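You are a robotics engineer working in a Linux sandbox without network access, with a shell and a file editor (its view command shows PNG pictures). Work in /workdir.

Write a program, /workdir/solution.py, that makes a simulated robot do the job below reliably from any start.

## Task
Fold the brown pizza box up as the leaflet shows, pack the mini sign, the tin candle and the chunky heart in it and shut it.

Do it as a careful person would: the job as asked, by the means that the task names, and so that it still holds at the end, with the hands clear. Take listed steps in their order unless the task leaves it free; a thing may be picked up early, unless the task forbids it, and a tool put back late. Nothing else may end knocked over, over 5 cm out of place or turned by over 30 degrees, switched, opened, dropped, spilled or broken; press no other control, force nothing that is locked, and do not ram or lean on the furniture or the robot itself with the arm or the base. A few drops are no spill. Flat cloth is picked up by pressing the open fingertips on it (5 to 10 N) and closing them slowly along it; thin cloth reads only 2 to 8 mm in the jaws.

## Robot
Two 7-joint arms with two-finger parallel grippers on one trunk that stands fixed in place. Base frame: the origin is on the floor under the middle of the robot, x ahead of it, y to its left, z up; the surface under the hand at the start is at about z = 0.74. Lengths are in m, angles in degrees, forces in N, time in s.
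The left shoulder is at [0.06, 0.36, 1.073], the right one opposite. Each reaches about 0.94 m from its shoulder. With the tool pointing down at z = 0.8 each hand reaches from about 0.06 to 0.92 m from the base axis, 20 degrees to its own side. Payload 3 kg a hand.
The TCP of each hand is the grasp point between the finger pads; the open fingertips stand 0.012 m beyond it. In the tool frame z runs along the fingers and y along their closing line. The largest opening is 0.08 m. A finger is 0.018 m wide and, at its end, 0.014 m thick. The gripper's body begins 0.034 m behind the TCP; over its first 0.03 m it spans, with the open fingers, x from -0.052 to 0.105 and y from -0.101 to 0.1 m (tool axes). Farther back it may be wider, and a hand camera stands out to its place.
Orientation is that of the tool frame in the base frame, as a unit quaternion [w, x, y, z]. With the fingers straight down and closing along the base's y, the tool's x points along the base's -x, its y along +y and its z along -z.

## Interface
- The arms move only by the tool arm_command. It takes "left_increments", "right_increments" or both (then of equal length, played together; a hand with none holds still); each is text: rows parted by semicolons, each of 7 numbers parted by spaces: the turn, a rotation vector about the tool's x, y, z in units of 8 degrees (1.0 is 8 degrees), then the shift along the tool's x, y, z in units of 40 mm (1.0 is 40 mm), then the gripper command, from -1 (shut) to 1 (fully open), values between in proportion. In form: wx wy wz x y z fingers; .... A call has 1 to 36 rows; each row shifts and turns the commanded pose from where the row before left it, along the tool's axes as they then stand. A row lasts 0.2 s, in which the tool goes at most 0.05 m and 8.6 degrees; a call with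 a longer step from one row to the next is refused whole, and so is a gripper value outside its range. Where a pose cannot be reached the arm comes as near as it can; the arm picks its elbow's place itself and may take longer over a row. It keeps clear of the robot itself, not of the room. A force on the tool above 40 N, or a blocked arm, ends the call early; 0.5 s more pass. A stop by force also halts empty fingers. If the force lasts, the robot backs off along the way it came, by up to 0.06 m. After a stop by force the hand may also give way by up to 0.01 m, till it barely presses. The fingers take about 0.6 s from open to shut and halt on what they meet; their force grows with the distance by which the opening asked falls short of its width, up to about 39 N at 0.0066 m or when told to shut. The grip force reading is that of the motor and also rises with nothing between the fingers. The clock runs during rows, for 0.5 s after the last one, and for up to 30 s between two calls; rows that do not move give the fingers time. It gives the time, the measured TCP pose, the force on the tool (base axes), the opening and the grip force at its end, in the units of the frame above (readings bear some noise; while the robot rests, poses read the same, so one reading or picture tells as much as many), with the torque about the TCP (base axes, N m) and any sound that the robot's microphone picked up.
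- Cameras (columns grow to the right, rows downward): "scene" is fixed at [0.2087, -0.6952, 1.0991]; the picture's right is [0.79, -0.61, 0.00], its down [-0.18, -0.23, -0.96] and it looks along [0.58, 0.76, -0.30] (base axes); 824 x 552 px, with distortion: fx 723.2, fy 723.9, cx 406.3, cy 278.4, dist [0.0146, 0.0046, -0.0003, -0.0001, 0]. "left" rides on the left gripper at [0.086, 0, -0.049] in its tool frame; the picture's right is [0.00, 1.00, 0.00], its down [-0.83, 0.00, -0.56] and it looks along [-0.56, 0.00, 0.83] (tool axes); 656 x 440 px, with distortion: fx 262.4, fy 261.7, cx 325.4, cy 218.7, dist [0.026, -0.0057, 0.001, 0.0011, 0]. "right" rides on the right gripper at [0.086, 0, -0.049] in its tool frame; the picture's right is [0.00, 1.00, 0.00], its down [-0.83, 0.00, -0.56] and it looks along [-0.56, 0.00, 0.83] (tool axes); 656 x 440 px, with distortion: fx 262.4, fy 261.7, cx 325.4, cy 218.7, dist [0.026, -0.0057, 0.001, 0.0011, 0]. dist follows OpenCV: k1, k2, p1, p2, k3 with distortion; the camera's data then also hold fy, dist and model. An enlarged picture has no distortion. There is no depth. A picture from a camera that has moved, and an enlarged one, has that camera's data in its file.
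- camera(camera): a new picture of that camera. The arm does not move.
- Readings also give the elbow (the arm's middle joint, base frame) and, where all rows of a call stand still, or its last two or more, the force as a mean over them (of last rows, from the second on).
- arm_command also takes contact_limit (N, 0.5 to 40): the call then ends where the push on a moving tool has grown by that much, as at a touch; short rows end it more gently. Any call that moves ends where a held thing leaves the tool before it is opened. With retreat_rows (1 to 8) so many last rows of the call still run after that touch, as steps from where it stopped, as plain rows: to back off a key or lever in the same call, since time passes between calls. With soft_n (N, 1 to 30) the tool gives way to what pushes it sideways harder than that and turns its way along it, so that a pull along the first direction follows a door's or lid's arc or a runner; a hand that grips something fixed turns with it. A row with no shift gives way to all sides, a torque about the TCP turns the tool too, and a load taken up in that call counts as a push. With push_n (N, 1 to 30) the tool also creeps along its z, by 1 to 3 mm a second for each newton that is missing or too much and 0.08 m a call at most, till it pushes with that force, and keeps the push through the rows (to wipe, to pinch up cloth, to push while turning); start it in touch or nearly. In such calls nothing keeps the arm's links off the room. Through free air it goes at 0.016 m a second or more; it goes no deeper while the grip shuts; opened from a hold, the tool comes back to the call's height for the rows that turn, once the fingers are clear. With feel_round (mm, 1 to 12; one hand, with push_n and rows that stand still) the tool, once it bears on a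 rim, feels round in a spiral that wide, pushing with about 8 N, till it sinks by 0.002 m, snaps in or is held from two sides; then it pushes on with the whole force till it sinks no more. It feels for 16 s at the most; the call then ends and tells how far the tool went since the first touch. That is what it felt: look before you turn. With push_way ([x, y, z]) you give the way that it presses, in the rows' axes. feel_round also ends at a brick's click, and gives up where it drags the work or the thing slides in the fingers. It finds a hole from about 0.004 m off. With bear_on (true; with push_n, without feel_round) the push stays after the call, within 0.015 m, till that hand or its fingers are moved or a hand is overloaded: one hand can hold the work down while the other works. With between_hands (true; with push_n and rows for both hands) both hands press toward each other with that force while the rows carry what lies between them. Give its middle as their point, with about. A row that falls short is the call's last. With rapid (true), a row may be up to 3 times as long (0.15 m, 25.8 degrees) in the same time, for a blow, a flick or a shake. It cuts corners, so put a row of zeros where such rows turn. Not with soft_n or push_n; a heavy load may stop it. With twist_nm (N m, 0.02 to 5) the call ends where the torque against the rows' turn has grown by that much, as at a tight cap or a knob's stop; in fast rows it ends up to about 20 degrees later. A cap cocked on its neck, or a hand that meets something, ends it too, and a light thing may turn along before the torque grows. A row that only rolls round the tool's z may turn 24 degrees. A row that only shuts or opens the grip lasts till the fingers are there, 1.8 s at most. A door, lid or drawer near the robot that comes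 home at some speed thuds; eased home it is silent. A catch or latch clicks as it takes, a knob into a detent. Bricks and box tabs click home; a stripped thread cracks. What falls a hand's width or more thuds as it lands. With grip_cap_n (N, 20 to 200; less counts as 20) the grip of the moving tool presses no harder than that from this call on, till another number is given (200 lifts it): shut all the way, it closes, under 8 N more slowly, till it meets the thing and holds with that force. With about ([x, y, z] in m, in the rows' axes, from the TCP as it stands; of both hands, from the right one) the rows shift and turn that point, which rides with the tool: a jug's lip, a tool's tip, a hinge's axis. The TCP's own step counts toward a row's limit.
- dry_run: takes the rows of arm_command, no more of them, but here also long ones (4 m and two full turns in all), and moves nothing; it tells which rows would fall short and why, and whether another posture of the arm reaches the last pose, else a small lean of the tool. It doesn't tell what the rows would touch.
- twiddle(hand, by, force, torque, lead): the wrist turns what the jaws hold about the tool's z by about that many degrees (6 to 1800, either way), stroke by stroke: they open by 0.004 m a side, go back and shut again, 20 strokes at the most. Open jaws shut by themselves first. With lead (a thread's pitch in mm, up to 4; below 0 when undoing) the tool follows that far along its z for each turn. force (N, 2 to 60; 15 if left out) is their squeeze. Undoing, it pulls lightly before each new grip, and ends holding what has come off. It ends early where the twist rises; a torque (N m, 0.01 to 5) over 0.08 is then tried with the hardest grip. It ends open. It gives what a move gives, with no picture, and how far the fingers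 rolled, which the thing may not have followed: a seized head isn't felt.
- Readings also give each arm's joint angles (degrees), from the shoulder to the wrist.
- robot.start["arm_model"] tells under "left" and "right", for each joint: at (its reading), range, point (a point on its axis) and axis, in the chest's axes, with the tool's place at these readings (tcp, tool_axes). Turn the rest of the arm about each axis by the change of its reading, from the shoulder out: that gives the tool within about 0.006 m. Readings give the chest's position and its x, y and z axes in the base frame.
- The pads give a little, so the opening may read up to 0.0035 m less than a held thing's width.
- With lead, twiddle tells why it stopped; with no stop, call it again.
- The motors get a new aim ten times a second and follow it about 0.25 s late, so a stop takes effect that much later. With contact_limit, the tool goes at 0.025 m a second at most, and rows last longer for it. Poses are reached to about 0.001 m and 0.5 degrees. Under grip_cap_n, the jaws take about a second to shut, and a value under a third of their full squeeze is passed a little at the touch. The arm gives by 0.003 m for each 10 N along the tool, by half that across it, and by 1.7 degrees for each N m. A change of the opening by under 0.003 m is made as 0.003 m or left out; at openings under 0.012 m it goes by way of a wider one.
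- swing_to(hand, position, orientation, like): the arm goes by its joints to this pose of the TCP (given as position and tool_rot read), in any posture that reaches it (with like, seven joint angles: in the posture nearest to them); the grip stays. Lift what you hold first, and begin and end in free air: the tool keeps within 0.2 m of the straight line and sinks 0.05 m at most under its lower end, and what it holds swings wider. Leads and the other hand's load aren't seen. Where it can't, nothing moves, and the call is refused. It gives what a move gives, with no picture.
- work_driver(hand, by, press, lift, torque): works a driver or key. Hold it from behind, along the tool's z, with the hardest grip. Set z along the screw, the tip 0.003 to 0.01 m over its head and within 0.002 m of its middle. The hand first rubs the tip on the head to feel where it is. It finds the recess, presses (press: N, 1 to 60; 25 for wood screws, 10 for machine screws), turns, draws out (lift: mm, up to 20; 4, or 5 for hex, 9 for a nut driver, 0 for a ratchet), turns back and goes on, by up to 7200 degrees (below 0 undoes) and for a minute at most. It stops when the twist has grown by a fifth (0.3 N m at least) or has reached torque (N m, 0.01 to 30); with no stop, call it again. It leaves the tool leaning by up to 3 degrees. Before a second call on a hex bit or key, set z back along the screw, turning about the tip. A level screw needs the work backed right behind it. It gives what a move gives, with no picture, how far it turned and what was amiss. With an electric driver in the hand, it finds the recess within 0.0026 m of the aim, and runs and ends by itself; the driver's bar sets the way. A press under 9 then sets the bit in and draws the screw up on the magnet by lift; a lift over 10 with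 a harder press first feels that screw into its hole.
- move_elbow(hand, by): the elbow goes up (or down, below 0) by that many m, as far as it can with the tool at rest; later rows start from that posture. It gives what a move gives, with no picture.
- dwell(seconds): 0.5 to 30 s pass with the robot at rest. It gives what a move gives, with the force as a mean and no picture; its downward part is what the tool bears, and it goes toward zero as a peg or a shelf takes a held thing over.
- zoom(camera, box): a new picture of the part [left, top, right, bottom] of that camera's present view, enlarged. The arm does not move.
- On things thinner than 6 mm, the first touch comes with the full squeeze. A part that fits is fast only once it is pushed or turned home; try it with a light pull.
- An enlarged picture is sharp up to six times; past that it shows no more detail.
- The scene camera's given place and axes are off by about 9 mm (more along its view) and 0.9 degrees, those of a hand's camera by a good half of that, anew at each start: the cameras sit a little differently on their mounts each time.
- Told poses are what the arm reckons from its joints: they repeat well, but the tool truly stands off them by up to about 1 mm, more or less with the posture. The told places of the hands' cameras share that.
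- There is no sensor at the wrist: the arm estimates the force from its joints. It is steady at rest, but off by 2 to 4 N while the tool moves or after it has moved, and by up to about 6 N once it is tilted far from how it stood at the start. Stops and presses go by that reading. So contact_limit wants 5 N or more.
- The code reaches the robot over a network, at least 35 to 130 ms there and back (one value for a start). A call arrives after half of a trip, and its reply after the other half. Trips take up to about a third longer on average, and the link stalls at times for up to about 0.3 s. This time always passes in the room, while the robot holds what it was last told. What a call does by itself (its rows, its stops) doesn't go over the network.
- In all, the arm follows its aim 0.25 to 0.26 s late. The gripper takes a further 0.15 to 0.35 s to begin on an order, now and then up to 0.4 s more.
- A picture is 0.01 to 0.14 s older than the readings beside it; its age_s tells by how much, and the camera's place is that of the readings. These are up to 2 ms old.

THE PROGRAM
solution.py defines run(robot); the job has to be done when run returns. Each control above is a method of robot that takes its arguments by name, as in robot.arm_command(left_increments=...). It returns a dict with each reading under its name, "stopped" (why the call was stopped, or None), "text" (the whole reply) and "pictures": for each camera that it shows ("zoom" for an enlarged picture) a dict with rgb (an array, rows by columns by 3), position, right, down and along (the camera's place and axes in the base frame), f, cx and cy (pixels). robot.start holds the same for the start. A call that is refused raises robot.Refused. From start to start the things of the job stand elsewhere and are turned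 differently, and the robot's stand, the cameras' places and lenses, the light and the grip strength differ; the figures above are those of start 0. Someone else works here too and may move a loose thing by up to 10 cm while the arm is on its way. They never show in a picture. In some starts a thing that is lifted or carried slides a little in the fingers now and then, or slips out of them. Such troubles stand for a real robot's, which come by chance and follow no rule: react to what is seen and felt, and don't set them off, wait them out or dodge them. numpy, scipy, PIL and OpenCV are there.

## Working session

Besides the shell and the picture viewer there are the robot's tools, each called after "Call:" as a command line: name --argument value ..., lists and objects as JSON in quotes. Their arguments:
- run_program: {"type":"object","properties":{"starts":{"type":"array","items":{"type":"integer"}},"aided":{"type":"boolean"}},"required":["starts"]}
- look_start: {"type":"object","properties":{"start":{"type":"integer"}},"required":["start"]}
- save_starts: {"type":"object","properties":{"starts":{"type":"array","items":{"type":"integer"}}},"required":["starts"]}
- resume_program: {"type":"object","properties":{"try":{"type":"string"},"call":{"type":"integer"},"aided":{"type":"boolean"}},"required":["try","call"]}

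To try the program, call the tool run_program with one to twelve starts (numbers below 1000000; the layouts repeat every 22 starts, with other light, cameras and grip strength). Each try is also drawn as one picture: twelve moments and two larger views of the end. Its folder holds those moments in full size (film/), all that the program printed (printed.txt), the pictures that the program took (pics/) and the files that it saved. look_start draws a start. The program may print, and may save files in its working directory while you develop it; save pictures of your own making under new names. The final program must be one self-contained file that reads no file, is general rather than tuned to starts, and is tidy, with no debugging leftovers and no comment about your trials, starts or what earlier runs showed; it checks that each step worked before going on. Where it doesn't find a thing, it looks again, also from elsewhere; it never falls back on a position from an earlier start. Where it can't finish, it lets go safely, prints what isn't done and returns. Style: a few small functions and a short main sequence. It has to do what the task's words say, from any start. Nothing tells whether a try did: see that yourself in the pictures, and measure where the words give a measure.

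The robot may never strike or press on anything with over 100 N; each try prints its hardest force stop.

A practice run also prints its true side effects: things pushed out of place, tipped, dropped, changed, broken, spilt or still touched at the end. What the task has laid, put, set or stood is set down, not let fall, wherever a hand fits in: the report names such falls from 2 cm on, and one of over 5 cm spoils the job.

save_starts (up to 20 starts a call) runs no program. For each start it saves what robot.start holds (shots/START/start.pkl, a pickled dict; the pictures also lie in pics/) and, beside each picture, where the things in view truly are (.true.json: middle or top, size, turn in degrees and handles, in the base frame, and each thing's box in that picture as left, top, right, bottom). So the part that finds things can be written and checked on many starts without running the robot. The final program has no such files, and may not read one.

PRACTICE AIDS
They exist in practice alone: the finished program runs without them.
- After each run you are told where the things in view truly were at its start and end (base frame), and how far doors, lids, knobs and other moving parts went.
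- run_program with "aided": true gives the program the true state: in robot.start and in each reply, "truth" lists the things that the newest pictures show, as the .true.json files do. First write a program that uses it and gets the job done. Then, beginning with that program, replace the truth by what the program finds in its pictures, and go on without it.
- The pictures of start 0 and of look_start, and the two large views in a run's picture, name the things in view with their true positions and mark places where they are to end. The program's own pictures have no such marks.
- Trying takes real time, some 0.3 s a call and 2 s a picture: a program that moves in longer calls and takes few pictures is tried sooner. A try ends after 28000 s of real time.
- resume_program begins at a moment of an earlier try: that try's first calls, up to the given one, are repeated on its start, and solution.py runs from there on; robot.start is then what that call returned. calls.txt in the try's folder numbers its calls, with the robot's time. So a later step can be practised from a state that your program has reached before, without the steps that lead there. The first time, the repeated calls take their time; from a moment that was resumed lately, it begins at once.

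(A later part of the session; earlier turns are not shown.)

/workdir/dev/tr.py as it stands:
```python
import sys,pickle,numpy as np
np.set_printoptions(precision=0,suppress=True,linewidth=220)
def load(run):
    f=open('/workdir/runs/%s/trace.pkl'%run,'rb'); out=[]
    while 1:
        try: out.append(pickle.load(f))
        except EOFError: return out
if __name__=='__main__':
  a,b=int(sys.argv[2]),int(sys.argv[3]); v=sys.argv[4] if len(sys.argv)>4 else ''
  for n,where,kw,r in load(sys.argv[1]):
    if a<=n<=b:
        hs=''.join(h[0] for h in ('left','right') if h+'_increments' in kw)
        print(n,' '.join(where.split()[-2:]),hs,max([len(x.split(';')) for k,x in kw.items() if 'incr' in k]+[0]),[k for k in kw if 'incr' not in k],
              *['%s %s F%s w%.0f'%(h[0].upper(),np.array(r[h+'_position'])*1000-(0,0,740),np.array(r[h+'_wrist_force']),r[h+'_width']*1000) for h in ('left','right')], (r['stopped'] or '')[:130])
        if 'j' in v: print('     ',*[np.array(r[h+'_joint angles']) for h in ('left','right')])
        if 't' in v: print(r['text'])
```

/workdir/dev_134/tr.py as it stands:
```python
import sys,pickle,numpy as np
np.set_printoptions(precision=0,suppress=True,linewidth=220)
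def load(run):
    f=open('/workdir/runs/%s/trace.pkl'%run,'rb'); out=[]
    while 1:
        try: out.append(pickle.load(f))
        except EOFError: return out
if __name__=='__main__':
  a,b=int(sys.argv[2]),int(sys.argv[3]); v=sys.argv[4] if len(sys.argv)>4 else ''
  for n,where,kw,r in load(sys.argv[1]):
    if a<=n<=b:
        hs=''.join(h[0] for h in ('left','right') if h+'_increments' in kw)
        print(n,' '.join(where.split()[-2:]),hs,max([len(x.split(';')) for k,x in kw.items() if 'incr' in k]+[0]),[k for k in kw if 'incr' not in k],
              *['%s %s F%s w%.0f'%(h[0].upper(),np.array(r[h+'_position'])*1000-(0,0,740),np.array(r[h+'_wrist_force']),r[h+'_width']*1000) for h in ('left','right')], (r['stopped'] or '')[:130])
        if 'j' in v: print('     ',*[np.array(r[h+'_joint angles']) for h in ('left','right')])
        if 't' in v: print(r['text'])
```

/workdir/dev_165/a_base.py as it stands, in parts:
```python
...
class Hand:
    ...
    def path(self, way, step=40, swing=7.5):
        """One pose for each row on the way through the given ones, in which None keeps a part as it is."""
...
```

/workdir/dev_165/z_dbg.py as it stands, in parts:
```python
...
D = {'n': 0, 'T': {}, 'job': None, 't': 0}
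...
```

```bash
cd /workdir && cat > /tmp/cmp.py <<'E'
import sys,difflib,pickle
sys.path.insert(0,'/workdir/dev')
from tr import load
def calls(r):
    L=[l.split() for l in open('/workdir/runs/%s/calls.txt'%r) if l[0].isdigit()]
    t=[0]+[float(l[1]) for l in L]
    return [(l[3],round(b-a,1)) for l,a,b in zip(L,t,t[1:])]
for k in sys.argv[1:]:
    A,B=calls('165_start'+k),calls('166_start'+k); W={n:' '.join(w.split()[-3:]) for n,w,_,_ in load('166_start'+k)}
    # alignment by edit distance with tolerance on durations
    import numpy as np
    n,m=len(A),len(B); D=np.zeros((n+1,m+1)); D[:,0]=np.arange(n+1); D[0]=np.arange(m+1)
    c=lambda a,b: 3 if a[0]!=b[0] else min(1.9,abs(a[1]-b[1])/1.0)
    for i in range(n):
        for j in range(m): D[i+1,j+1]=min(D[i,j]+c(A[i],B[j]),D[i,j+1]+1,D[i+1,j]+1)
    i,j,out=n,m,[]
    while i and j:
        if abs(D[i,j]-D[i-1,j-1]-c(A[i-1],B[j-1]))<1e-9:
            if c(A[i-1],B[j-1])>1.2: out.append('%d~%d %s %s %s'%(i,j,A[i-1][1],B[j-1][1],W.get(j)))
            i-=1;j-=1
        elif abs(D[i,j]-D[i-1,j]-1)<1e-9: out.append('+%d(%s%s)@%d'%(i,A[i-1][0][0],A[i-1][1],j)); i-=1
        else: out.append('-%d'%j); j-=1
    print(k,' | '.join(out[::-1]))
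E
python3 /tmp/cmp.py 110 114
```

```text
110 +43(c0.0)@42 | +45(a5.0)@43 | +47(c0.0)@44 | +49(c0.1)@45 | +50(c0.1)@45 | +51(a2.1)@45 | +52(s1.3)@45 | 55~48 2.8 5.3 fold:1419 align:1407 square_up:1387 | -140 | +163(a1.7)@156 | +175(s0.9)@167 | 258~250 4.1 2.7 fold_lid:1441 fold:1420 stand_back:702 | +338(c0.0)@329 | +339(c0.1)@329 | +340(a4.4)@329 | +341(d0.2)@329 | +342(a1.7)@329 | +343(a1.8)@329 | +345(a1.9)@330 | +346(a2.1)@330 | +347(a4.4)@330 | +348(a0.8)@330 | +349(a3.3)@330 | +350(a1.2)@330 | +351(a1.9)@330 | +353(a2.8)@331 | +354(d0.2)@331 | +356(a2.1)@332 | +357(c0.0)@332 | +358(a1.8)@332 | +359(a2.3)@332 | +360(a4.2)@332 | +361(a0.7)@332 | +362(a3.4)@332 | +363(a1.5)@332 | +364(a1.0)@332 | +365(a3.3)@332 | +366(c0.1)@332 | +367(c0.1)@332 | +368(a3.3)@332 | +369(c0.0)@332 | +370(c0.1)@332 | +371(a3.1)@332 | +372(c0.0)@332 | +373(c0.1)@332 | +374(a4.2)@332 | 397~355 3.8 5.2 fold:1420 tuck_wings:1331 _g:1566
114 +71(a4.5)@70 | +72(s1.0)@70 | +73(a3.4)@70 | +74(a2.7)@70 | +75(a1.4)@70 | +77(a1.2)@71 | +78(a1.0)@71 | +79(a1.9)@71 | +80(a1.8)@71 | +81(a2.6)@71 | +82(c0.1)@71 | +83(c0.2)@71 | +84(a4.3)@71 | 122~109 0.9 3.0 bite:1085 shift:238 _g:1566 | -148 | -157 | 186~175 1.8 3.1 touch:248 shift:238 _g:1566 | 274~263 6.1 4.5 pack_items:1448 align:1407 stand_back:702 | 346~335 5.3 4.1 shut_lid:1455 fold:1420 stand_back:702
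```

```bash
cd /workdir && cat > solution.py <<'E'
def run(robot):
    print(robot.start['stopped'], robot.start['left_position'], robot.start['right_position'], robot.start['left_wrist_force'], robot.start['right_wrist_force'])
E
sed -n 70,84p runs/165_start114/calls.txt; echo; sed -n 150,180p runs/165_start110/calls.txt | tr '\n' ';'; echo; python3 dev/tr.py 166_start110 144 172 | cut -c1-170; python3 dev/tr.py 166_start114 71 76 | cut -c1-170
```

```text
70 160.1 s camera
71 164.6 s arm_command
72 165.6 s swing_to
73 169.0 s arm_command
74 171.7 s arm_command
75 173.1 s arm_command
76 177.0 s arm_command
77 178.2 s arm_command
78 179.2 s arm_command
79 181.1 s arm_command
80 182.9 s arm_command
81 185.5 s arm_command
82 185.6 s camera
83 185.8 s camera
84 190.1 s arm_command

150 341.9 s arm_command;151 347.3 s arm_command;152 351.6 s arm_command;153 356.8 s arm_command;154 360.3 s arm_command;155 361.7 s arm_command;156 363.0 s arm_command;157 365.2 s arm_command;158 367.6 s arm_command;159 369.1 s arm_command;160 370.8 s arm_command;161 372.6 s arm_command;162 374.6 s arm_command;163 376.3 s arm_command;164 378.1 s arm_command;165 379.8 s arm_command;166 381.6 s arm_command;167 384.7 s arm_command;168 386.4 s arm_command;169 387.4 s arm_command;170 391.5 s arm_command;171 391.5 s camera;172 391.6 s camera;173 396.1 s arm_command;174 397.5 s swing_to;175 398.4 s swing_to;176 401.3 s arm_command;177 404.5 s arm_command;178 405.9 s arm_command;179 409.6 s arm_command;180 415.5 s arm_command;
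144 enter:260 _g:1566 l 18 [] L [637. 318.  19.] F[-2. -2.  0.] w0 R [646.  32.  15.] F[-5. -4. 27.] w80 
145 roll_front:1195 _g:1566 l 24 [] L [640. 254.  61.] F[-2.  2.  4.] w44 R [646.  32.  15.] F[-5. -5. 27.] w80 
146 roll_front:1197 _g:1566 l 19 [] L [642. 193.  66.] F[-2.  1.  2.] w41 R [646.  33.  15.] F[-4. -3. 26.] w80 
147 roll_front:1199 _g:1566 l 23 [] L [643. 183.  61.] F[-3.  1.  5.] w41 R [647.  33.  15.] F[-4. -2. 29.] w80 
148 roll_front:1202 _g:1566 l 15 ['contact_limit'] L [644. 190.  39.] F[-4.  3. 14.] w27 R [647.  33.  15.] F[-4. -2. 28.] w80 
149 leave:264 _g:1566 r 4 [] L [643. 188.  34.] F[-3. -0.  2.] w28 R [644.  31.  74.] F[-0.  2. -1.] w80 
150 shift:238 _g:1566 r 4 [] L [642. 187.  34.] F[-2. -1.  2.] w27 R [ 644. -118.  120.] F[-0.  1. -2.] w80 
151 lock_front:1214 _g:1566 l 8 [] L [643. 184.  25.] F[-1. -1.  4.] w27 R [ 645. -118.  120.] F[-1.  2. -1.] w80 
152 jaws:241 _g:1566 l 5 [] L [642. 185.  24.] F[-1. -0.  1.] w9 R [ 645. -118.  120.] F[-1.  1. -2.] w80 
153 jaws:241 _g:1566 l 5 [] L [643. 185.  24.] F[-1. -0.  1.] w9 R [ 645. -118.  120.] F[-1.  2. -2.] w80 
154 shift:238 _g:1566 l 16 ['contact_limit'] L [642. 185.  24.] F[-1. -0.  1.] w9 R [ 645. -118.  120.] F[-0.  1. -2.] w80 stopped in row 6 (left hand): the force on the 
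155 press:244 _g:1566 l 4 ['push_n', 'push_way'] L [644. 185.  19.] F[-2.  2. 10.] w9 R [ 645. -118.  120.] F[-1.  2. -2.] w80 
156 lock_front:1230 _g:1566 l 6 ['push_n', 'push_way'] L [644. 185.  19.] F[-12.   6.  30.] w9 R [ 644. -118.  120.] F[-1.  2. -2.] w80 
157 lock_front:1230 _g:1566 l 6 ['push_n', 'push_way'] L [645. 185.  17.] F[-11.   5.  29.] w10 R [ 644. -118.  120.] F[-1.  2. -2.] w80 
158 lock_front:1230 _g:1566 l 6 ['push_n', 'push_way'] L [645. 184.  17.] F[-9.  4. 29.] w9 R [ 644. -118.  120.] F[-1.  1. -2.] w80 
159 lock_front:1231 _g:1566 l 6 ['push_n', 'push_way'] L [645. 182.  16.] F[-8.  2. 31.] w12 R [ 644. -118.  120.] F[-0.  2. -2.] w80 
160 jaws:241 _g:1566 l 5 [] L [646. 182.  17.] F[-2. -1.  1.] w80 R [ 645. -118.  120.] F[-0.  0. -1.] w80 
161 leave:264 _g:1566 l 6 [] L [642. 184. 108.] F[-2. -1.  1.] w80 R [ 645. -118.  120.] F[-0.  1. -2.] w80 
162 leave:264 _g:1566 r 2 [] L [642. 184. 108.] F[-2. -1.  1.] w80 R [ 644. -118.  130.] F[ 0.  1. -2.] w80 
163 _fresh:1548 views:625 lr 17 [] L [650. 253. 242.] F[-2.  0. -1.] w80 R [ 666. -197.  242.] F[ 1.  1. -1.] w80 
166 fold:1420 stand_back:702 lr 6 [] L [661. 430. 272.] F[-2.  0. -0.] w80 R [ 660. -371.  272.] F[0. 4. 0.] w80 
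167 stand_back:705 swing:234  0 ['hand', 'position', 'orientation', 'like'] L [661. 430. 273.] F[-2. -2.  1.] w80 R [ 660. -370.  272.] F[1. 1. 1.] w80 
168 enter:260 _g:1566 l 11 [] L [643. 178.  66.] F[-2. -1.  2.] w80 R [ 660. -370.  272.] F[ 2. -1. -2.] w80 
169 shift:238 _g:1566 l 18 ['contact_limit'] L [643. 178.  63.] F[-2. -1.  3.] w80 R [ 660. -370.  272.] F[ 2. -2. -1.] w80 stopped in row 11 (left hand): the force on th
170 hold:1040 _g:1566 l 4 ['bear_on', 'push_n', 'push_way'] L [642. 178.  63.] F[-1. -0. 27.] w80 R [ 660. -370.  272.] F[ 2. -2. -1.] w80 
171 enter:260 _g:1566 r 15 [] L [642. 178.  63.] F[-2.  0. 28.] w80 R [773.  11.  37.] F[-1.  2.  1.] w0 
172 sweep_ear:1154 _g:1566 r 26 [] L [642. 178.  63.] F[-2. -0. 29.] w80 R [700. -27.  36.] F[ 1.  1. -1.] w0 
71 fold:1420 stand_back:702 lr 6 [] L [660. 430. 271.] F[ 0. -1. -1.] w80 R [ 660. -371.  272.] F[-0.  1.  1.] w80 
72 stand_back:705 swing:234  0 ['hand', 'position', 'orientation', 'like'] L [660. 430. 271.] F[-0. -1. -1.] w80 R [ 660. -370.  272.] F[0. 0. 1.] w80 
73 enter:260 _g:1566 l 13 [] L [617. 153.  18.] F[1. 0. 0.] w80 R [ 660. -369.  272.] F[-1.  0. -0.] w80 
74 shift:238 _g:1566 l 18 ['contact_limit'] L [618. 153.  16.] F[ 2. -0.  0.] w80 R [ 660. -370.  272.] F[-1.  0.  0.] w80 stopped in row 12 (left hand): the force on the
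75 hold:1040 _g:1566 l 4 ['bear_on', 'push_n', 'push_way'] L [618. 153.  15.] F[ 1.  2. 28.] w80 R [ 659. -370.  272.] F[-1.  0.  0.] w80 
76 enter:260 _g:1566 r 16 [] L [618. 153.  15.] F[ 1.  2. 28.] w80 R [490.  34.  15.] F[0. 2. 2.] w80 
```

Call:
resume_program --try "165_start114" --call 75

```text
start 114: the program ran to its end; ended at 173 s after 0 calls; force stops 0; side effects: shipper is still touched; shipper left side is still touched; picture: runs/167_start114/film.png
truly, at the start (base frame, m): brown pizza box middle [0.723, -0.142, 0.741], turned -175.0 degrees; mini sign middle [0.576, -0.48, 0.751], turned -153.0 degrees; brown pizza box inside top [0.723, -0.144, 0.743], turned -175.0 degrees; tin candle middle [0.553, -0.352, 0.756], turned 82.0 degrees; chunky heart middle [0.829, 0.226, 0.75], turned -1.0 degrees; brown pizza box inner wall middle [0.709, 0.027, 0.741], turned to 0.0 degrees (shut 90.0, open 0.0); brown pizza box wall top middle [0.711, 0.0, 0.741], turned to -0.0 degrees (shut 90.0, open 0.0); brown pizza box front wall middle [0.713, -0.027, 0.741], turned to -0.0 degrees (shut 90.0, open 0.0); brown pizza box right front ear middle [0.603, -0.034, 0.741], turned to -0.0 degrees (shut 90.0, open 0.0); brown pizza box left front ear middle [0.823, -0.016, 0.741], turned to -0.0 degrees (shut 90.0, open 0.0); brown pizza box right back ear middle [0.622, -0.266, 0.741], turned to 0.0 degrees (shut 90.0, open 0.0); brown pizza box right lid wing middle [0.641, -0.379, 0.741], turned to 0.0 degrees (shut 90.0, open 0.0); brown pizza box right side middle [0.613, -0.151, 0.741], turned to 0.0 degrees (shut 90.0, open 0.0); brown pizza box left side middle [0.833, -0.133, 0.741], turned to 0.0 degrees (shut 90.0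, open 0.0); brown pizza box back wall middle [0.732, -0.258, 0.741], turned to -0.0 degrees (shut 90.0, open 0.0); brown pizza box lid middle [0.741, -0.368, 0.741], turned to 0.0 degrees (shut 90.0, open 0.0)
truly, at the end (base frame, m): brown pizza box middle [0.597, 0.102, 0.741], turned -178.0 degrees; mini sign middle [0.576, -0.48, 0.751], turned -153.0 degrees; brown pizza box inside top [0.597, 0.1, 0.743], turned -178.0 degrees; tin candle middle [0.537, -0.361, 0.756], turned 82.0 degrees; chunky heart middle [0.829, 0.226, 0.75], turned -1.0 degrees; brown pizza box front wall middle [0.594, 0.217, 0.741], turned to 0.0 degrees (shut 90.0, open 0.0); brown pizza box left side middle [0.685, 0.104, 0.766], turned to 87.1 degrees (shut 90.0, open 0.0); brown pizza box wall top middle [0.593, 0.245, 0.742], turned to -0.0 degrees (shut 90.0, open 0.0); brown pizza box left front ear middle [0.7, 0.216, 0.765], turned to -37.6 degrees (shut 90.0, open 0.0); brown pizza box inner wall middle [0.592, 0.272, 0.742], turned to 0.0 degrees (shut 90.0, open 0.0); brown pizza box right side middle [0.486, 0.099, 0.742], turned to 0.3 degrees (shut 90.0, open 0.0); brown pizza box right front ear middle [0.483, 0.216, 0.742], turned to 0.0 degrees (shut 90.0, open 0.0); brown pizza box back wall middle [0.6, -0.014, 0.741], turned to 0.0 degrees (shut 90.0, open 0.0); brown pizza box left back ear middle [0.704, -0.005, 0.765], turned to -37.6 degrees (shut 90.0, open 0.0); brown pizza box right back ear middle [0.49, -0.017, 0.742], turned to 0.2 degrees (shut 90.0, open 0.0); brown pizza box lid middle [0.603, -0.125, 0.742], turned to -0.0 degrees (shut 90.0, open 0.0)
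truly, parts that move: brown pizza box inner wall turns from 90 (shut) to 0 (open) degrees: 0 at the start, 0 to 0 on the way, 0 at the end; brown pizza box wall top turns from 90 (shut) to 0 (open) degrees: -0 at the start, -0 to -0 on the way, -0 at the end; brown pizza box front wall turns from 90 (shut) to 0 (open) degrees: -0 at the start, -0 to -0 on the way, 0 at the end; brown pizza box right front ear turns from 90 (shut) to 0 (open) degrees: -0 at the start, -0 to -0 on the way, 0 at the end; brown pizza box left front ear turns from 90 (shut) to 0 (open) degrees: -0 at the start, -76 to -0 on the way, -37.6 at the end; brown pizza box right back ear turns from 90 (shut) to 0 (open) degrees: 0 at the start, 0 to 0.2 on the way, 0.2 at the end; brown pizza box right lid wing turns from 90 (shut) to 0 (open) degrees: 0 at the start, 0 to 0.2 on the way, 0.2 at the end; brown pizza box right side turns from 90 (shut) to 0 (open) degrees: 0 at the start, 0 to 0.3 on the way, 0.3 at the end
None [0.6163, 0.1566, 0.7554] [0.6594, -0.37, 1.0125] [-2.2, 1.6, 27.4] [-0.3, -0.1, 0.7]
```

```bash
cd /workdir && sh dev/build && cmp solution.py dev/final_165.py && echo same && wc solution.py
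```

```text
same
 1470  9376 69829 solution.py
```

```bash
cd /workdir && cat solution.py | sed -n 1,420p
```

```text
"""Fold the pizza box, pack the sign, the candle and the heart in it, and shut it.

Lengths are in mm and angles in degrees. The box's frame lies on the table under the middle of its
base, with x toward the far side wall and y toward the front wall.
"""
import re
from collections import defaultdict
from contextlib import suppress
from itertools import product

import cv2
import numpy as np
from numpy.linalg import norm
from scipy import ndimage
from scipy.optimize import least_squares
from scipy.spatial.distance import cdist
from scipy.spatial.transform import Rotation

TOP = 740.0
STILL = (None, None, None)


class Stopped(Exception):
    """A move did not go as planned; the step may be tried again."""


class Unfinished(Exception):
    """The job cannot be carried on."""


# ------------------------------------------------------------------ geometry

def vec(*a):
    return np.array(a, float)


def sin(a):
    return np.sin(np.radians(a))


def cos(a):
    return np.cos(np.radians(a))


def turn(x, y, z):
    return Rotation.from_rotvec(np.radians([x, y, z])).as_matrix()


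def attitude(heading, lean_x=0, lean_y=0):
    """The tool pointing down, its camera toward `heading`, its wrist leaning toward +x and +y."""
    return turn(-lean_y, lean_x, 0) @ turn(0, 0, heading) @ turn(180, 0, 0)


class Frame:
    """A level frame on the table."""

    def __init__(self, x, y, yaw):
        self.o, self.yaw, self.R = vec(x, y, TOP), yaw, turn(0, 0, yaw)

    def at(self, x, y, z=0):
        return self.o + self.R @ vec(x, y, z)

    def local(self, p):
        return (p - self.o) @ self.R

    def sub(self, x, y, yaw):
        return Frame(*self.at(x, y)[:2], self.yaw + yaw)

    def toward(self, other, share):
        return Frame(*(self.o + share * (other.o - self.o))[:2], self.yaw + share * (other.yaw - self.yaw))

    def tool(self, x, y, z, heading, lean=(0, 0), width=80, point=(0, 0, 12)):
        """The hand's pose (position, attitude, opening) that puts `point` of the tool at x, y, z."""
        R = self.R @ attitude(heading, *lean)
        return self.at(x, y, z) - R @ vec(*point), R, width


ROOM = Frame(0, 0, 0)


def rect(x0, x1, y0, y1):
    return [(x0, y0), (x1, y0), (x1, y1), (x0, y1)]


def mirrored(*half):
    return [*half, *[(-x, y) for x, y in half[::-1]]]


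def side_panels(name, s):
    def flip(*outline):
        return [(x * s, y) for x, y in outline]
    side = name + ' side'
    return {side: ('base', (86.6 * s, 0), (s, 0), flip(*rect(86.6, 134.6, -88.2, 88.2))),
            name + ' front ear': (side, (0, 88.2), (0, 1), flip((90, 88.2), (133, 88.2), (133, 127.5), (122.5, 147), (90, 147))),
            name + ' back ear': (side, (0, -88.2), (0, -1), flip((90, -88.2), (133, -88.2), (133, -123), (122.5, -143), (90, -143))),
            name + ' wing': ('lid', (82 * s, 0), (s, 0), flip((82, -305), (122.3, -290), (122.3, -192), (112.5, -173), (99, -157), (82, -145)))}


# The blank's panels: the parent, a point of the crease, the way outward from it, and the outline when flat.
PANELS = {'base': (None, None, None, rect(-86.6, 86.6, -91.5, 91.5)),
          'front wall': ('base', (0, 91.5), (0, 1), rect(-85, 85, 91.5, 139.7)),
          'wall top': ('front wall', (0, 139.7), (0, 1), rect(-83.5, 83.5, 139.7, 146.4)),
          'inner wall': ('wall top', (0, 146.4), (0, 1), mirrored((83.5, 146.4), (81.5, 191.5), (65, 191.5), (63, 194.5), (33, 194.5), (31, 191.5))),
          'back wall': ('base', (0, -91.5), (0, -1), rect(-85, 85, -139.7, -91.5)),
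          'lid': ('back wall', (0, -139.7), (0, -1), rect(-82, 82, -312.5, -139.7)),
          'flap': ('lid', (0, -312.5), (0, -1), mirrored((76, -312.5), (65.5, -351.7))),
          **side_panels('far', 1), **side_panels('near', -1)}


def folded(name, angles):
    """The turn and shift that take a panel from the flat blank to its place at these crease angles."""
    parent, point, out, _ = PANELS[name]
    if parent is None:
        return np.eye(3), np.zeros(3)
    R, o = turn(*(angles.get(name, 0) * vec(out[1], -out[0], 0))), vec(*point, 1.5)
    Rp, tp = folded(parent, angles)
    return Rp @ R, Rp @ (o - R @ o) + tp


def carried(name, angles, x, y):
    """Where a point of a panel's outer face comes to be."""
    R, t = folded(name, angles)
    return R @ vec(x, y, 0) + t


class Box(Frame):
    """Where the box is, and how far its creases are bent."""

    def __init__(self, x, y, yaw, angles=()):
        super().__init__(x, y, yaw)
        self.angles = dict(angles)

    def moved(self, frame):
        return Box(*frame.o[:2], frame.yaw, self.angles)

    def bent(self, angles):
        return Box(*self.o[:2], self.yaw, {**self.angles, **angles})

    def panel(self, name, points):
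        R, t = folded(name, self.angles)
        return (points @ R.T + t) @ self.R.T + self.o

    def outlines(self):
        return [self.panel(name, np.c_[outline, np.zeros(len(outline))]) for name, (*_, outline) in PANELS.items()]

    def faces(self):
        """Each panel's outline as it is seen from above: on its inner face when flat, on its outer face when upright."""
        for name, (*_, outline) in PANELS.items():
            yield name, np.c_[outline, np.full(len(outline), np.clip(4 * folded(name, self.angles)[0][2, 2], 0, 3))]


def along_outline(outline, step):
    """Points all round a polygon, and the side that each lies on."""
    sides = np.roll(outline, -1, 0) - outline
    counts = np.maximum(norm(sides, axis=1) // step, 1).astype(int)
    points = [corner + side * (np.arange(n)[:, None] + 0.5) / n for corner, side, n in zip(outline, sides, counts)]
    return np.concatenate(points), np.repeat(sides, counts, 0)


# ------------------------------------------------------------------ moving

class Hand:
    """One arm. It keeps track of the commanded pose (p, R, w), which the rows are relative to."""

    def __init__(self, robot, name):
        self.robot, self.name, self.side = robot, name, 1 if name == 'left' else -1
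        self.shoulder, self.mount = vec(60, 360 * self.side, 1073), np.zeros(7)
        self.reply, self.way_out, self.other, self.clicks = robot.start, np.zeros(3), None, 0
        self.w = self.width
        self.sync()

    def read(self, key):
        return np.array(self.reply[self.name + '_' + key])

    @property
    def width(self):
        return float(self.read('width')) * 1000

    def pose(self):
        return self.read('position') * 1000, Rotation.from_quat(self.read('tool_rot')[[1, 2, 3, 0]]).as_matrix()

    def point(self, x=0, y=0, z=12):
        p, R = self.pose()
        return p + R @ vec(x, y, z)

    def sync(self):
        (self.p, self.R), self.crept = self.pose(), False

    def angles(self, R):
        """The heading, as the wrist's range has it, and the lean of an attitude."""
        up = -R[:, 2]
        lean = np.degrees(up[:2] / np.sinc(np.arccos(np.clip(up[2], -1, 1)) / np.pi))
        x = turn(lean[1], -lean[0], 0) @ R[:, 0]
        low = -70 * self.side
        return vec((np.degrees(np.arctan2(x[1], x[0])) - low) % 360 + low, *lean)

    def path(self, way, step=40, swing=7.5):
        """One pose for each row on the way through the given ones, in which None keeps a part as it is."""
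        poses = [(self.p, self.R, self.w)]
        for goal in way:
            p, R, w = (old if new is None else new for old, new in zip(poses[-1], goal))
            p0, a0, a = poses[-1][0], self.angles(poses[-1][1]), self.angles(R)
            n = max(1, int(np.ceil(max(norm(p - p0) / step, norm(a - a0) / swing) - 1e-6)))
            poses += [(p0 + t * (p - p0), attitude(*(a0 + t * (a - a0))), w) for t in np.arange(1, n + 1) / n]
        return poses[1:]

    def rows(self, poses):
        rows = []
        for p, R, w in poses:
            spin = np.degrees(Rotation.from_matrix(self.R.T @ R).as_rotvec())
            rows.append(' '.join('%.5f' % v for v in (*spin / 8, *(p - self.p) @ self.R / 40, np.clip(w / 40 - 1, -1, 1))))
            self.p, self.R, self.w = p, R, w
        return ';'.join(rows)

    def go(self, *way, step=40, swing=7.5, push=None, **options):
        if push is not None:
            options.update(push_n=float(norm(push)), push_way=list(push @ self.R / norm(push)))
        return play({self: self.path(way, step, swing)}, **options)

    def can(self, *way):
        """Whether the arm could go through these poses."""
        state = self.p, self.R, self.w
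        rows = self.rows(self.path(way, 150, 30))
        self.p, self.R, self.w = state
        try:
            return self.name + ' hand would fall short' not in self.robot.dry_run(**{self.name + '_increments': rows})
        except self.robot.Refused:
            return False

    def swing(self, p, R, joints):
        """Go to a pose by the joints, in the posture that is nearest to these angles."""
        with suppress(self.robot.Refused):
            quaternion = np.roll(Rotation.from_matrix(R).as_quat(), 1)
            self.reply = self.other.reply = self.robot.swing_to(hand=self.name, position=list(p / 1000), orientation=list(quaternion), like=list(joints))
            self.sync()

    def shift(self, d, w=None, **options):
        return self.go((self.p + d, None, w), **options)

    def jaws(self, w):
        self.go((None, None, w), *[STILL] * 4)

    def press(self, force, **options):
        self.go(*[STILL] * 4, push=vec(0, 0, -force), **options)

    def touch(self, depth=9):
        """Sink slowly until the fingers meet something."""
        if not self.shift(vec(0, 0, -depth), step=0.5, contact_limit=6):
            raise Stopped('nothing was felt under the %s hand' % self.name)

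    def above(self, height):
        """The pose at least this high over the present one, and nearer the shoulder if the arm is stretched."""
        out = (self.p - self.shoulder)[:2]
        return vec(*self.shoulder[:2] + out * min(1, 740 / norm(out)), max(self.p[2], TOP + height)), None, None

    def enter(self, pose, height=70, aside=60):
        """Come to the pose from above and from the hand's own side."""
        p, R, w = pose
        z = max(p[2] + 15, TOP + height)
        self.go((vec(*self.p[:2], max(self.p[2], z)), None, None), (vec(p[0], p[1] + aside * self.side, z), R, w), (vec(*p[:2], z), R, w), pose)

    def leave(self, d, w=None):
        """Go clear of what the hand bears on."""
        self.go((self.p + d, None, w), STILL, step=25)
        self.sync()


def play(paths, **options):
    """Send hands along their paths, together. True if a touch that was asked for ended the move."""
    count, first = max(map(len, paths.values())), next(iter(paths))
    for i in range(0, count, 36):
        rows = {hand.name + '_increments': hand.rows((path + path[-1:] * count)[i:min(i + 36, count)]) for hand, path in paths.items()}
        first.reply = first.other.reply = reply = first.robot.arm_command(**rows, **options)
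        first.clicks += sum(line.count('click') for line in reply['text'].splitlines() if 'heard' in line)
        trouble = reply['stopped']
        for hand in paths:
            hand.crept = hand.crept or 'push_n' in options
            if not hand.crept and norm(hand.pose()[0] - hand.p) > 6 + norm(hand.read('wrist_force')):
                trouble = trouble or 'the %s hand fell short' % hand.name
        if trouble:
            for hand in (first, first.other):
                if hand in paths or not hand.crept:
                    hand.sync()
            # Card that only leaned on open fingers counts as held, too; that it has left them does no harm.
            if any('(%s hand): the held thing' % hand.name in trouble and hand.w > 0 for hand in (first, first.other)):
                row = i + int(re.search(r'row (\d+)', trouble)[1])
                return play({hand: hand.path(path[min(row, len(path)) - 1:]) for hand, path in paths.items()}, **options)
            if reply['stopped'] and 'contact_limit' in options:
                return True
            raise Stopped(trouble)
    return False


# ------------------------------------------------------------------ seeing

XS, YS = np.arange(330, 1150, 4.0), np.arange(-680, 640, 4.0)


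class View:
    """A hand camera's picture, its colours measured against the table's grey.

    `mount` holds the camera's errors: a turn, a shift, and by how many pixels colours bleed."""

    def __init__(self, picture, mount):
        self.mount = mount
        self.eye, self.axes = vec(*picture['position']) * 1000, np.array([picture[k] for k in ('right', 'down', 'along')])
        self.f, self.c = vec(picture['f'], picture['fy']), vec(picture['cx'], picture['cy'])
        K = vec([self.f[0], 0, self.c[0]], [0, self.f[1], self.c[1]], [0, 0, 1])
        rgb = cv2.GaussianBlur(cv2.undistort(picture['rgb'], K, vec(*picture['dist'])).astype(np.float32) + 1, (0, 0), 0.8)
        sample = self.plan(rgb, np.arange(540, 920, 4), np.arange(-440, 400, 4), 0).reshape(-1, 3)
        sample = sample[sample.min(1) > 50] if (sample.min(1) > 50).any() else rgb.reshape(-1, 3)
        warmth = sample[:, 0] / sample[:, 2]
        self.rgb = rgb / np.median(sample[warmth < np.percentile(warmth, 10) + 0.1], 0)
        red, green, blue = np.moveaxis(self.rgb, 2, 0)
        light, self.warmth = self.rgb.mean(2), red - blue
        self.brown = np.clip(self.warmth / light / 0.15 - 0.7, 0, 1) * (red < 1.8 * green)
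        # These two are above 1 on what is red or white, and below it on the table and the card.
        self.red = (red - 2 * green + blue) / light / 0.3
        self.white = light / 1.13 * np.clip(2 - self.warmth / light / 0.11, 0, 1)

    def pixel(self, P):
        q = (P - self.eye) @ self.axes.T @ turn(*self.mount[:3]) + self.mount[3:6]
        return q[..., :2] / np.maximum(q[..., 2:], 1) * self.f + self.c

    def ground(self, uv):
        """Where the rays through these pixels meet the table's plane."""
        back = turn(*self.mount[:3]).T @ self.axes
        eye = self.eye - self.mount[3:6] @ back
        ray = np.concatenate([(uv - self.c) / self.f, np.ones_like(uv[..., :1])], -1) @ back
        return eye + ray * (TOP - eye[2]) / np.minimum(ray[..., 2:], -0.01)

    @staticmethod
    def read(image, uv):
        """The image at these pixels; NaN at its rim and where the open fingers are."""
        values = cv2.remap(image.astype(np.float32), uv.astype(np.float32), None, cv2.INTER_LINEAR)
        u, v = abs(uv[..., 0] / image.shape[1] - 0.5), uv[..., 1] / image.shape[0]
        values[(u > 0.475) | (v < 0.03) | (v > np.interp(u, (0.12, 0.13, 0.25, 0.475), (0.97, 0.64, 0.64, 0.9)))] = np.nan
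        return values

    def plan(self, image, xs, ys, z):
        """The image as a map of the level z above the table."""
        return self.read(image, self.pixel(grid(xs, ys, [TOP + z])[:, :, 0]))

    def card(self, table):
        """For each pixel, from -1 to 1, whether it shows card. Beyond the table's edge, the floor is a redder, paler brown."""
        uv = grid(*map(np.arange, self.brown.shape))[..., ::-1].astype(float)
        over_table = table.holds(self.ground(uv))
        tone = cv2.blur((self.rgb[..., 1] - self.rgb[..., 2]) / np.maximum(self.warmth, 0.01) + 0.17 * self.warmth / self.rgb.mean(2), (5, 5))
        usual = np.median(np.r_[tone[over_table & (self.brown > 0.9)], 0.64])
        likely = np.where(over_table, 1, np.clip((tone - usual) / 0.025 + 1.3, -1, 1))
        return np.nan_to_num(self.read(self.brown * (1 + likely) - 1, uv))

    def hide(self, points):
        """Take no notice of the colours of the thing that these points span."""
        hidden = cv2.dilate(fill(self.brown.shape, [hull(np.clip(self.pixel(points), -2000, 2000))]), np.ones((13, 13))) > 0
        self.white[hidden] = self.brown[hidden] = np.nan

    def silhouette(self, box, panels=PANELS):
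        return fill(self.brown.shape, [self.pixel(box.panel(name, face)) for name, face in box.faces() if name in panels])


def grid(*axes):
    return np.stack(np.meshgrid(*axes, indexing='ij'), -1)


def hull(points):
    return cv2.convexHull(points.astype(np.float32))[:, 0]


def fill(shape, polygons):
    mask = np.zeros(shape, np.float32)
    for polygon in polygons:
        cv2.fillPoly(mask, [np.round(np.clip(polygon, -2000, 2000) * 16).astype(np.int32)], 1, shift=4)
    return mask


def cells(points):
    """Row and column of these places in a map over XS and YS."""
    return (points[..., :2] - (XS[0], YS[0])) / (XS[1] - XS[0])


def distances(polygons):
    """The map of how far each place is from these polygons."""
    free = 1 - fill((len(XS), len(YS)), [cells(polygon)[:, ::-1] for polygon in polygons])
    return cv2.distanceTransform(free.astype(np.uint8), cv2.DIST_L2, 5) * (XS[1] - XS[0])


def common(views, colour, xs, ys, z):
    """How much of a colour all the views that see a place find there."""
    return np.nan_to_num(np.fmin.reduce([view.plan(getattr(view, colour), xs, ys, z) for view in views]))


def above(plan, level):
    return np.clip((plan - level) / 0.12 + 0.5, 0, 1)


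def match(plan, xs, ys, shape, yaws, rim, shadow=(), rim_weight=1):
    """The frame in which a shape best matches a map, and how much it stands out from its rim (0 to 1).

    What the shape covers when shifted by `shadow` may look like it or not."""
    cell, best = xs[1] - xs[0], []
    half, width = int((norm(np.concatenate(shape), axis=1).max() + 3 * rim) / cell), int(rim / cell) * 2 + 1
    plan = np.pad(plan, half)
    for yaw in yaws:
        polygons = [polygon @ turn(0, 0, yaw)[:2, :2].T for polygon in shape]
        shadows = [hull(np.r_[polygon, polygon + shadow]) for polygon in polygons if len(shadow)]
        inside, most = (fill((2 * half + 1,) * 2, [p[:, ::-1] / cell + half for p in some]) for some in (polygons, polygons + shadows))
        around = cv2.dilate(most, cv2.getStructuringElement(cv2.MORPH_ELLIPSE, (width, width))) - most
        _, score, _, (j, i) = cv2.minMaxLoc(cv2.matchTemplate(plan, inside / inside.sum() - rim_weight * around / around.sum(), cv2.TM_CCORR))
        best.append((score, xs[i], ys[j], yaw))
    score, *pose = max(best)
    return Frame(*pose), score


class Table:
    """The top's edges: the first long line in front of the flat blank, and two lines the top's width apart."""

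    WIDTH = 818

    def __init__(self, views, box):
```

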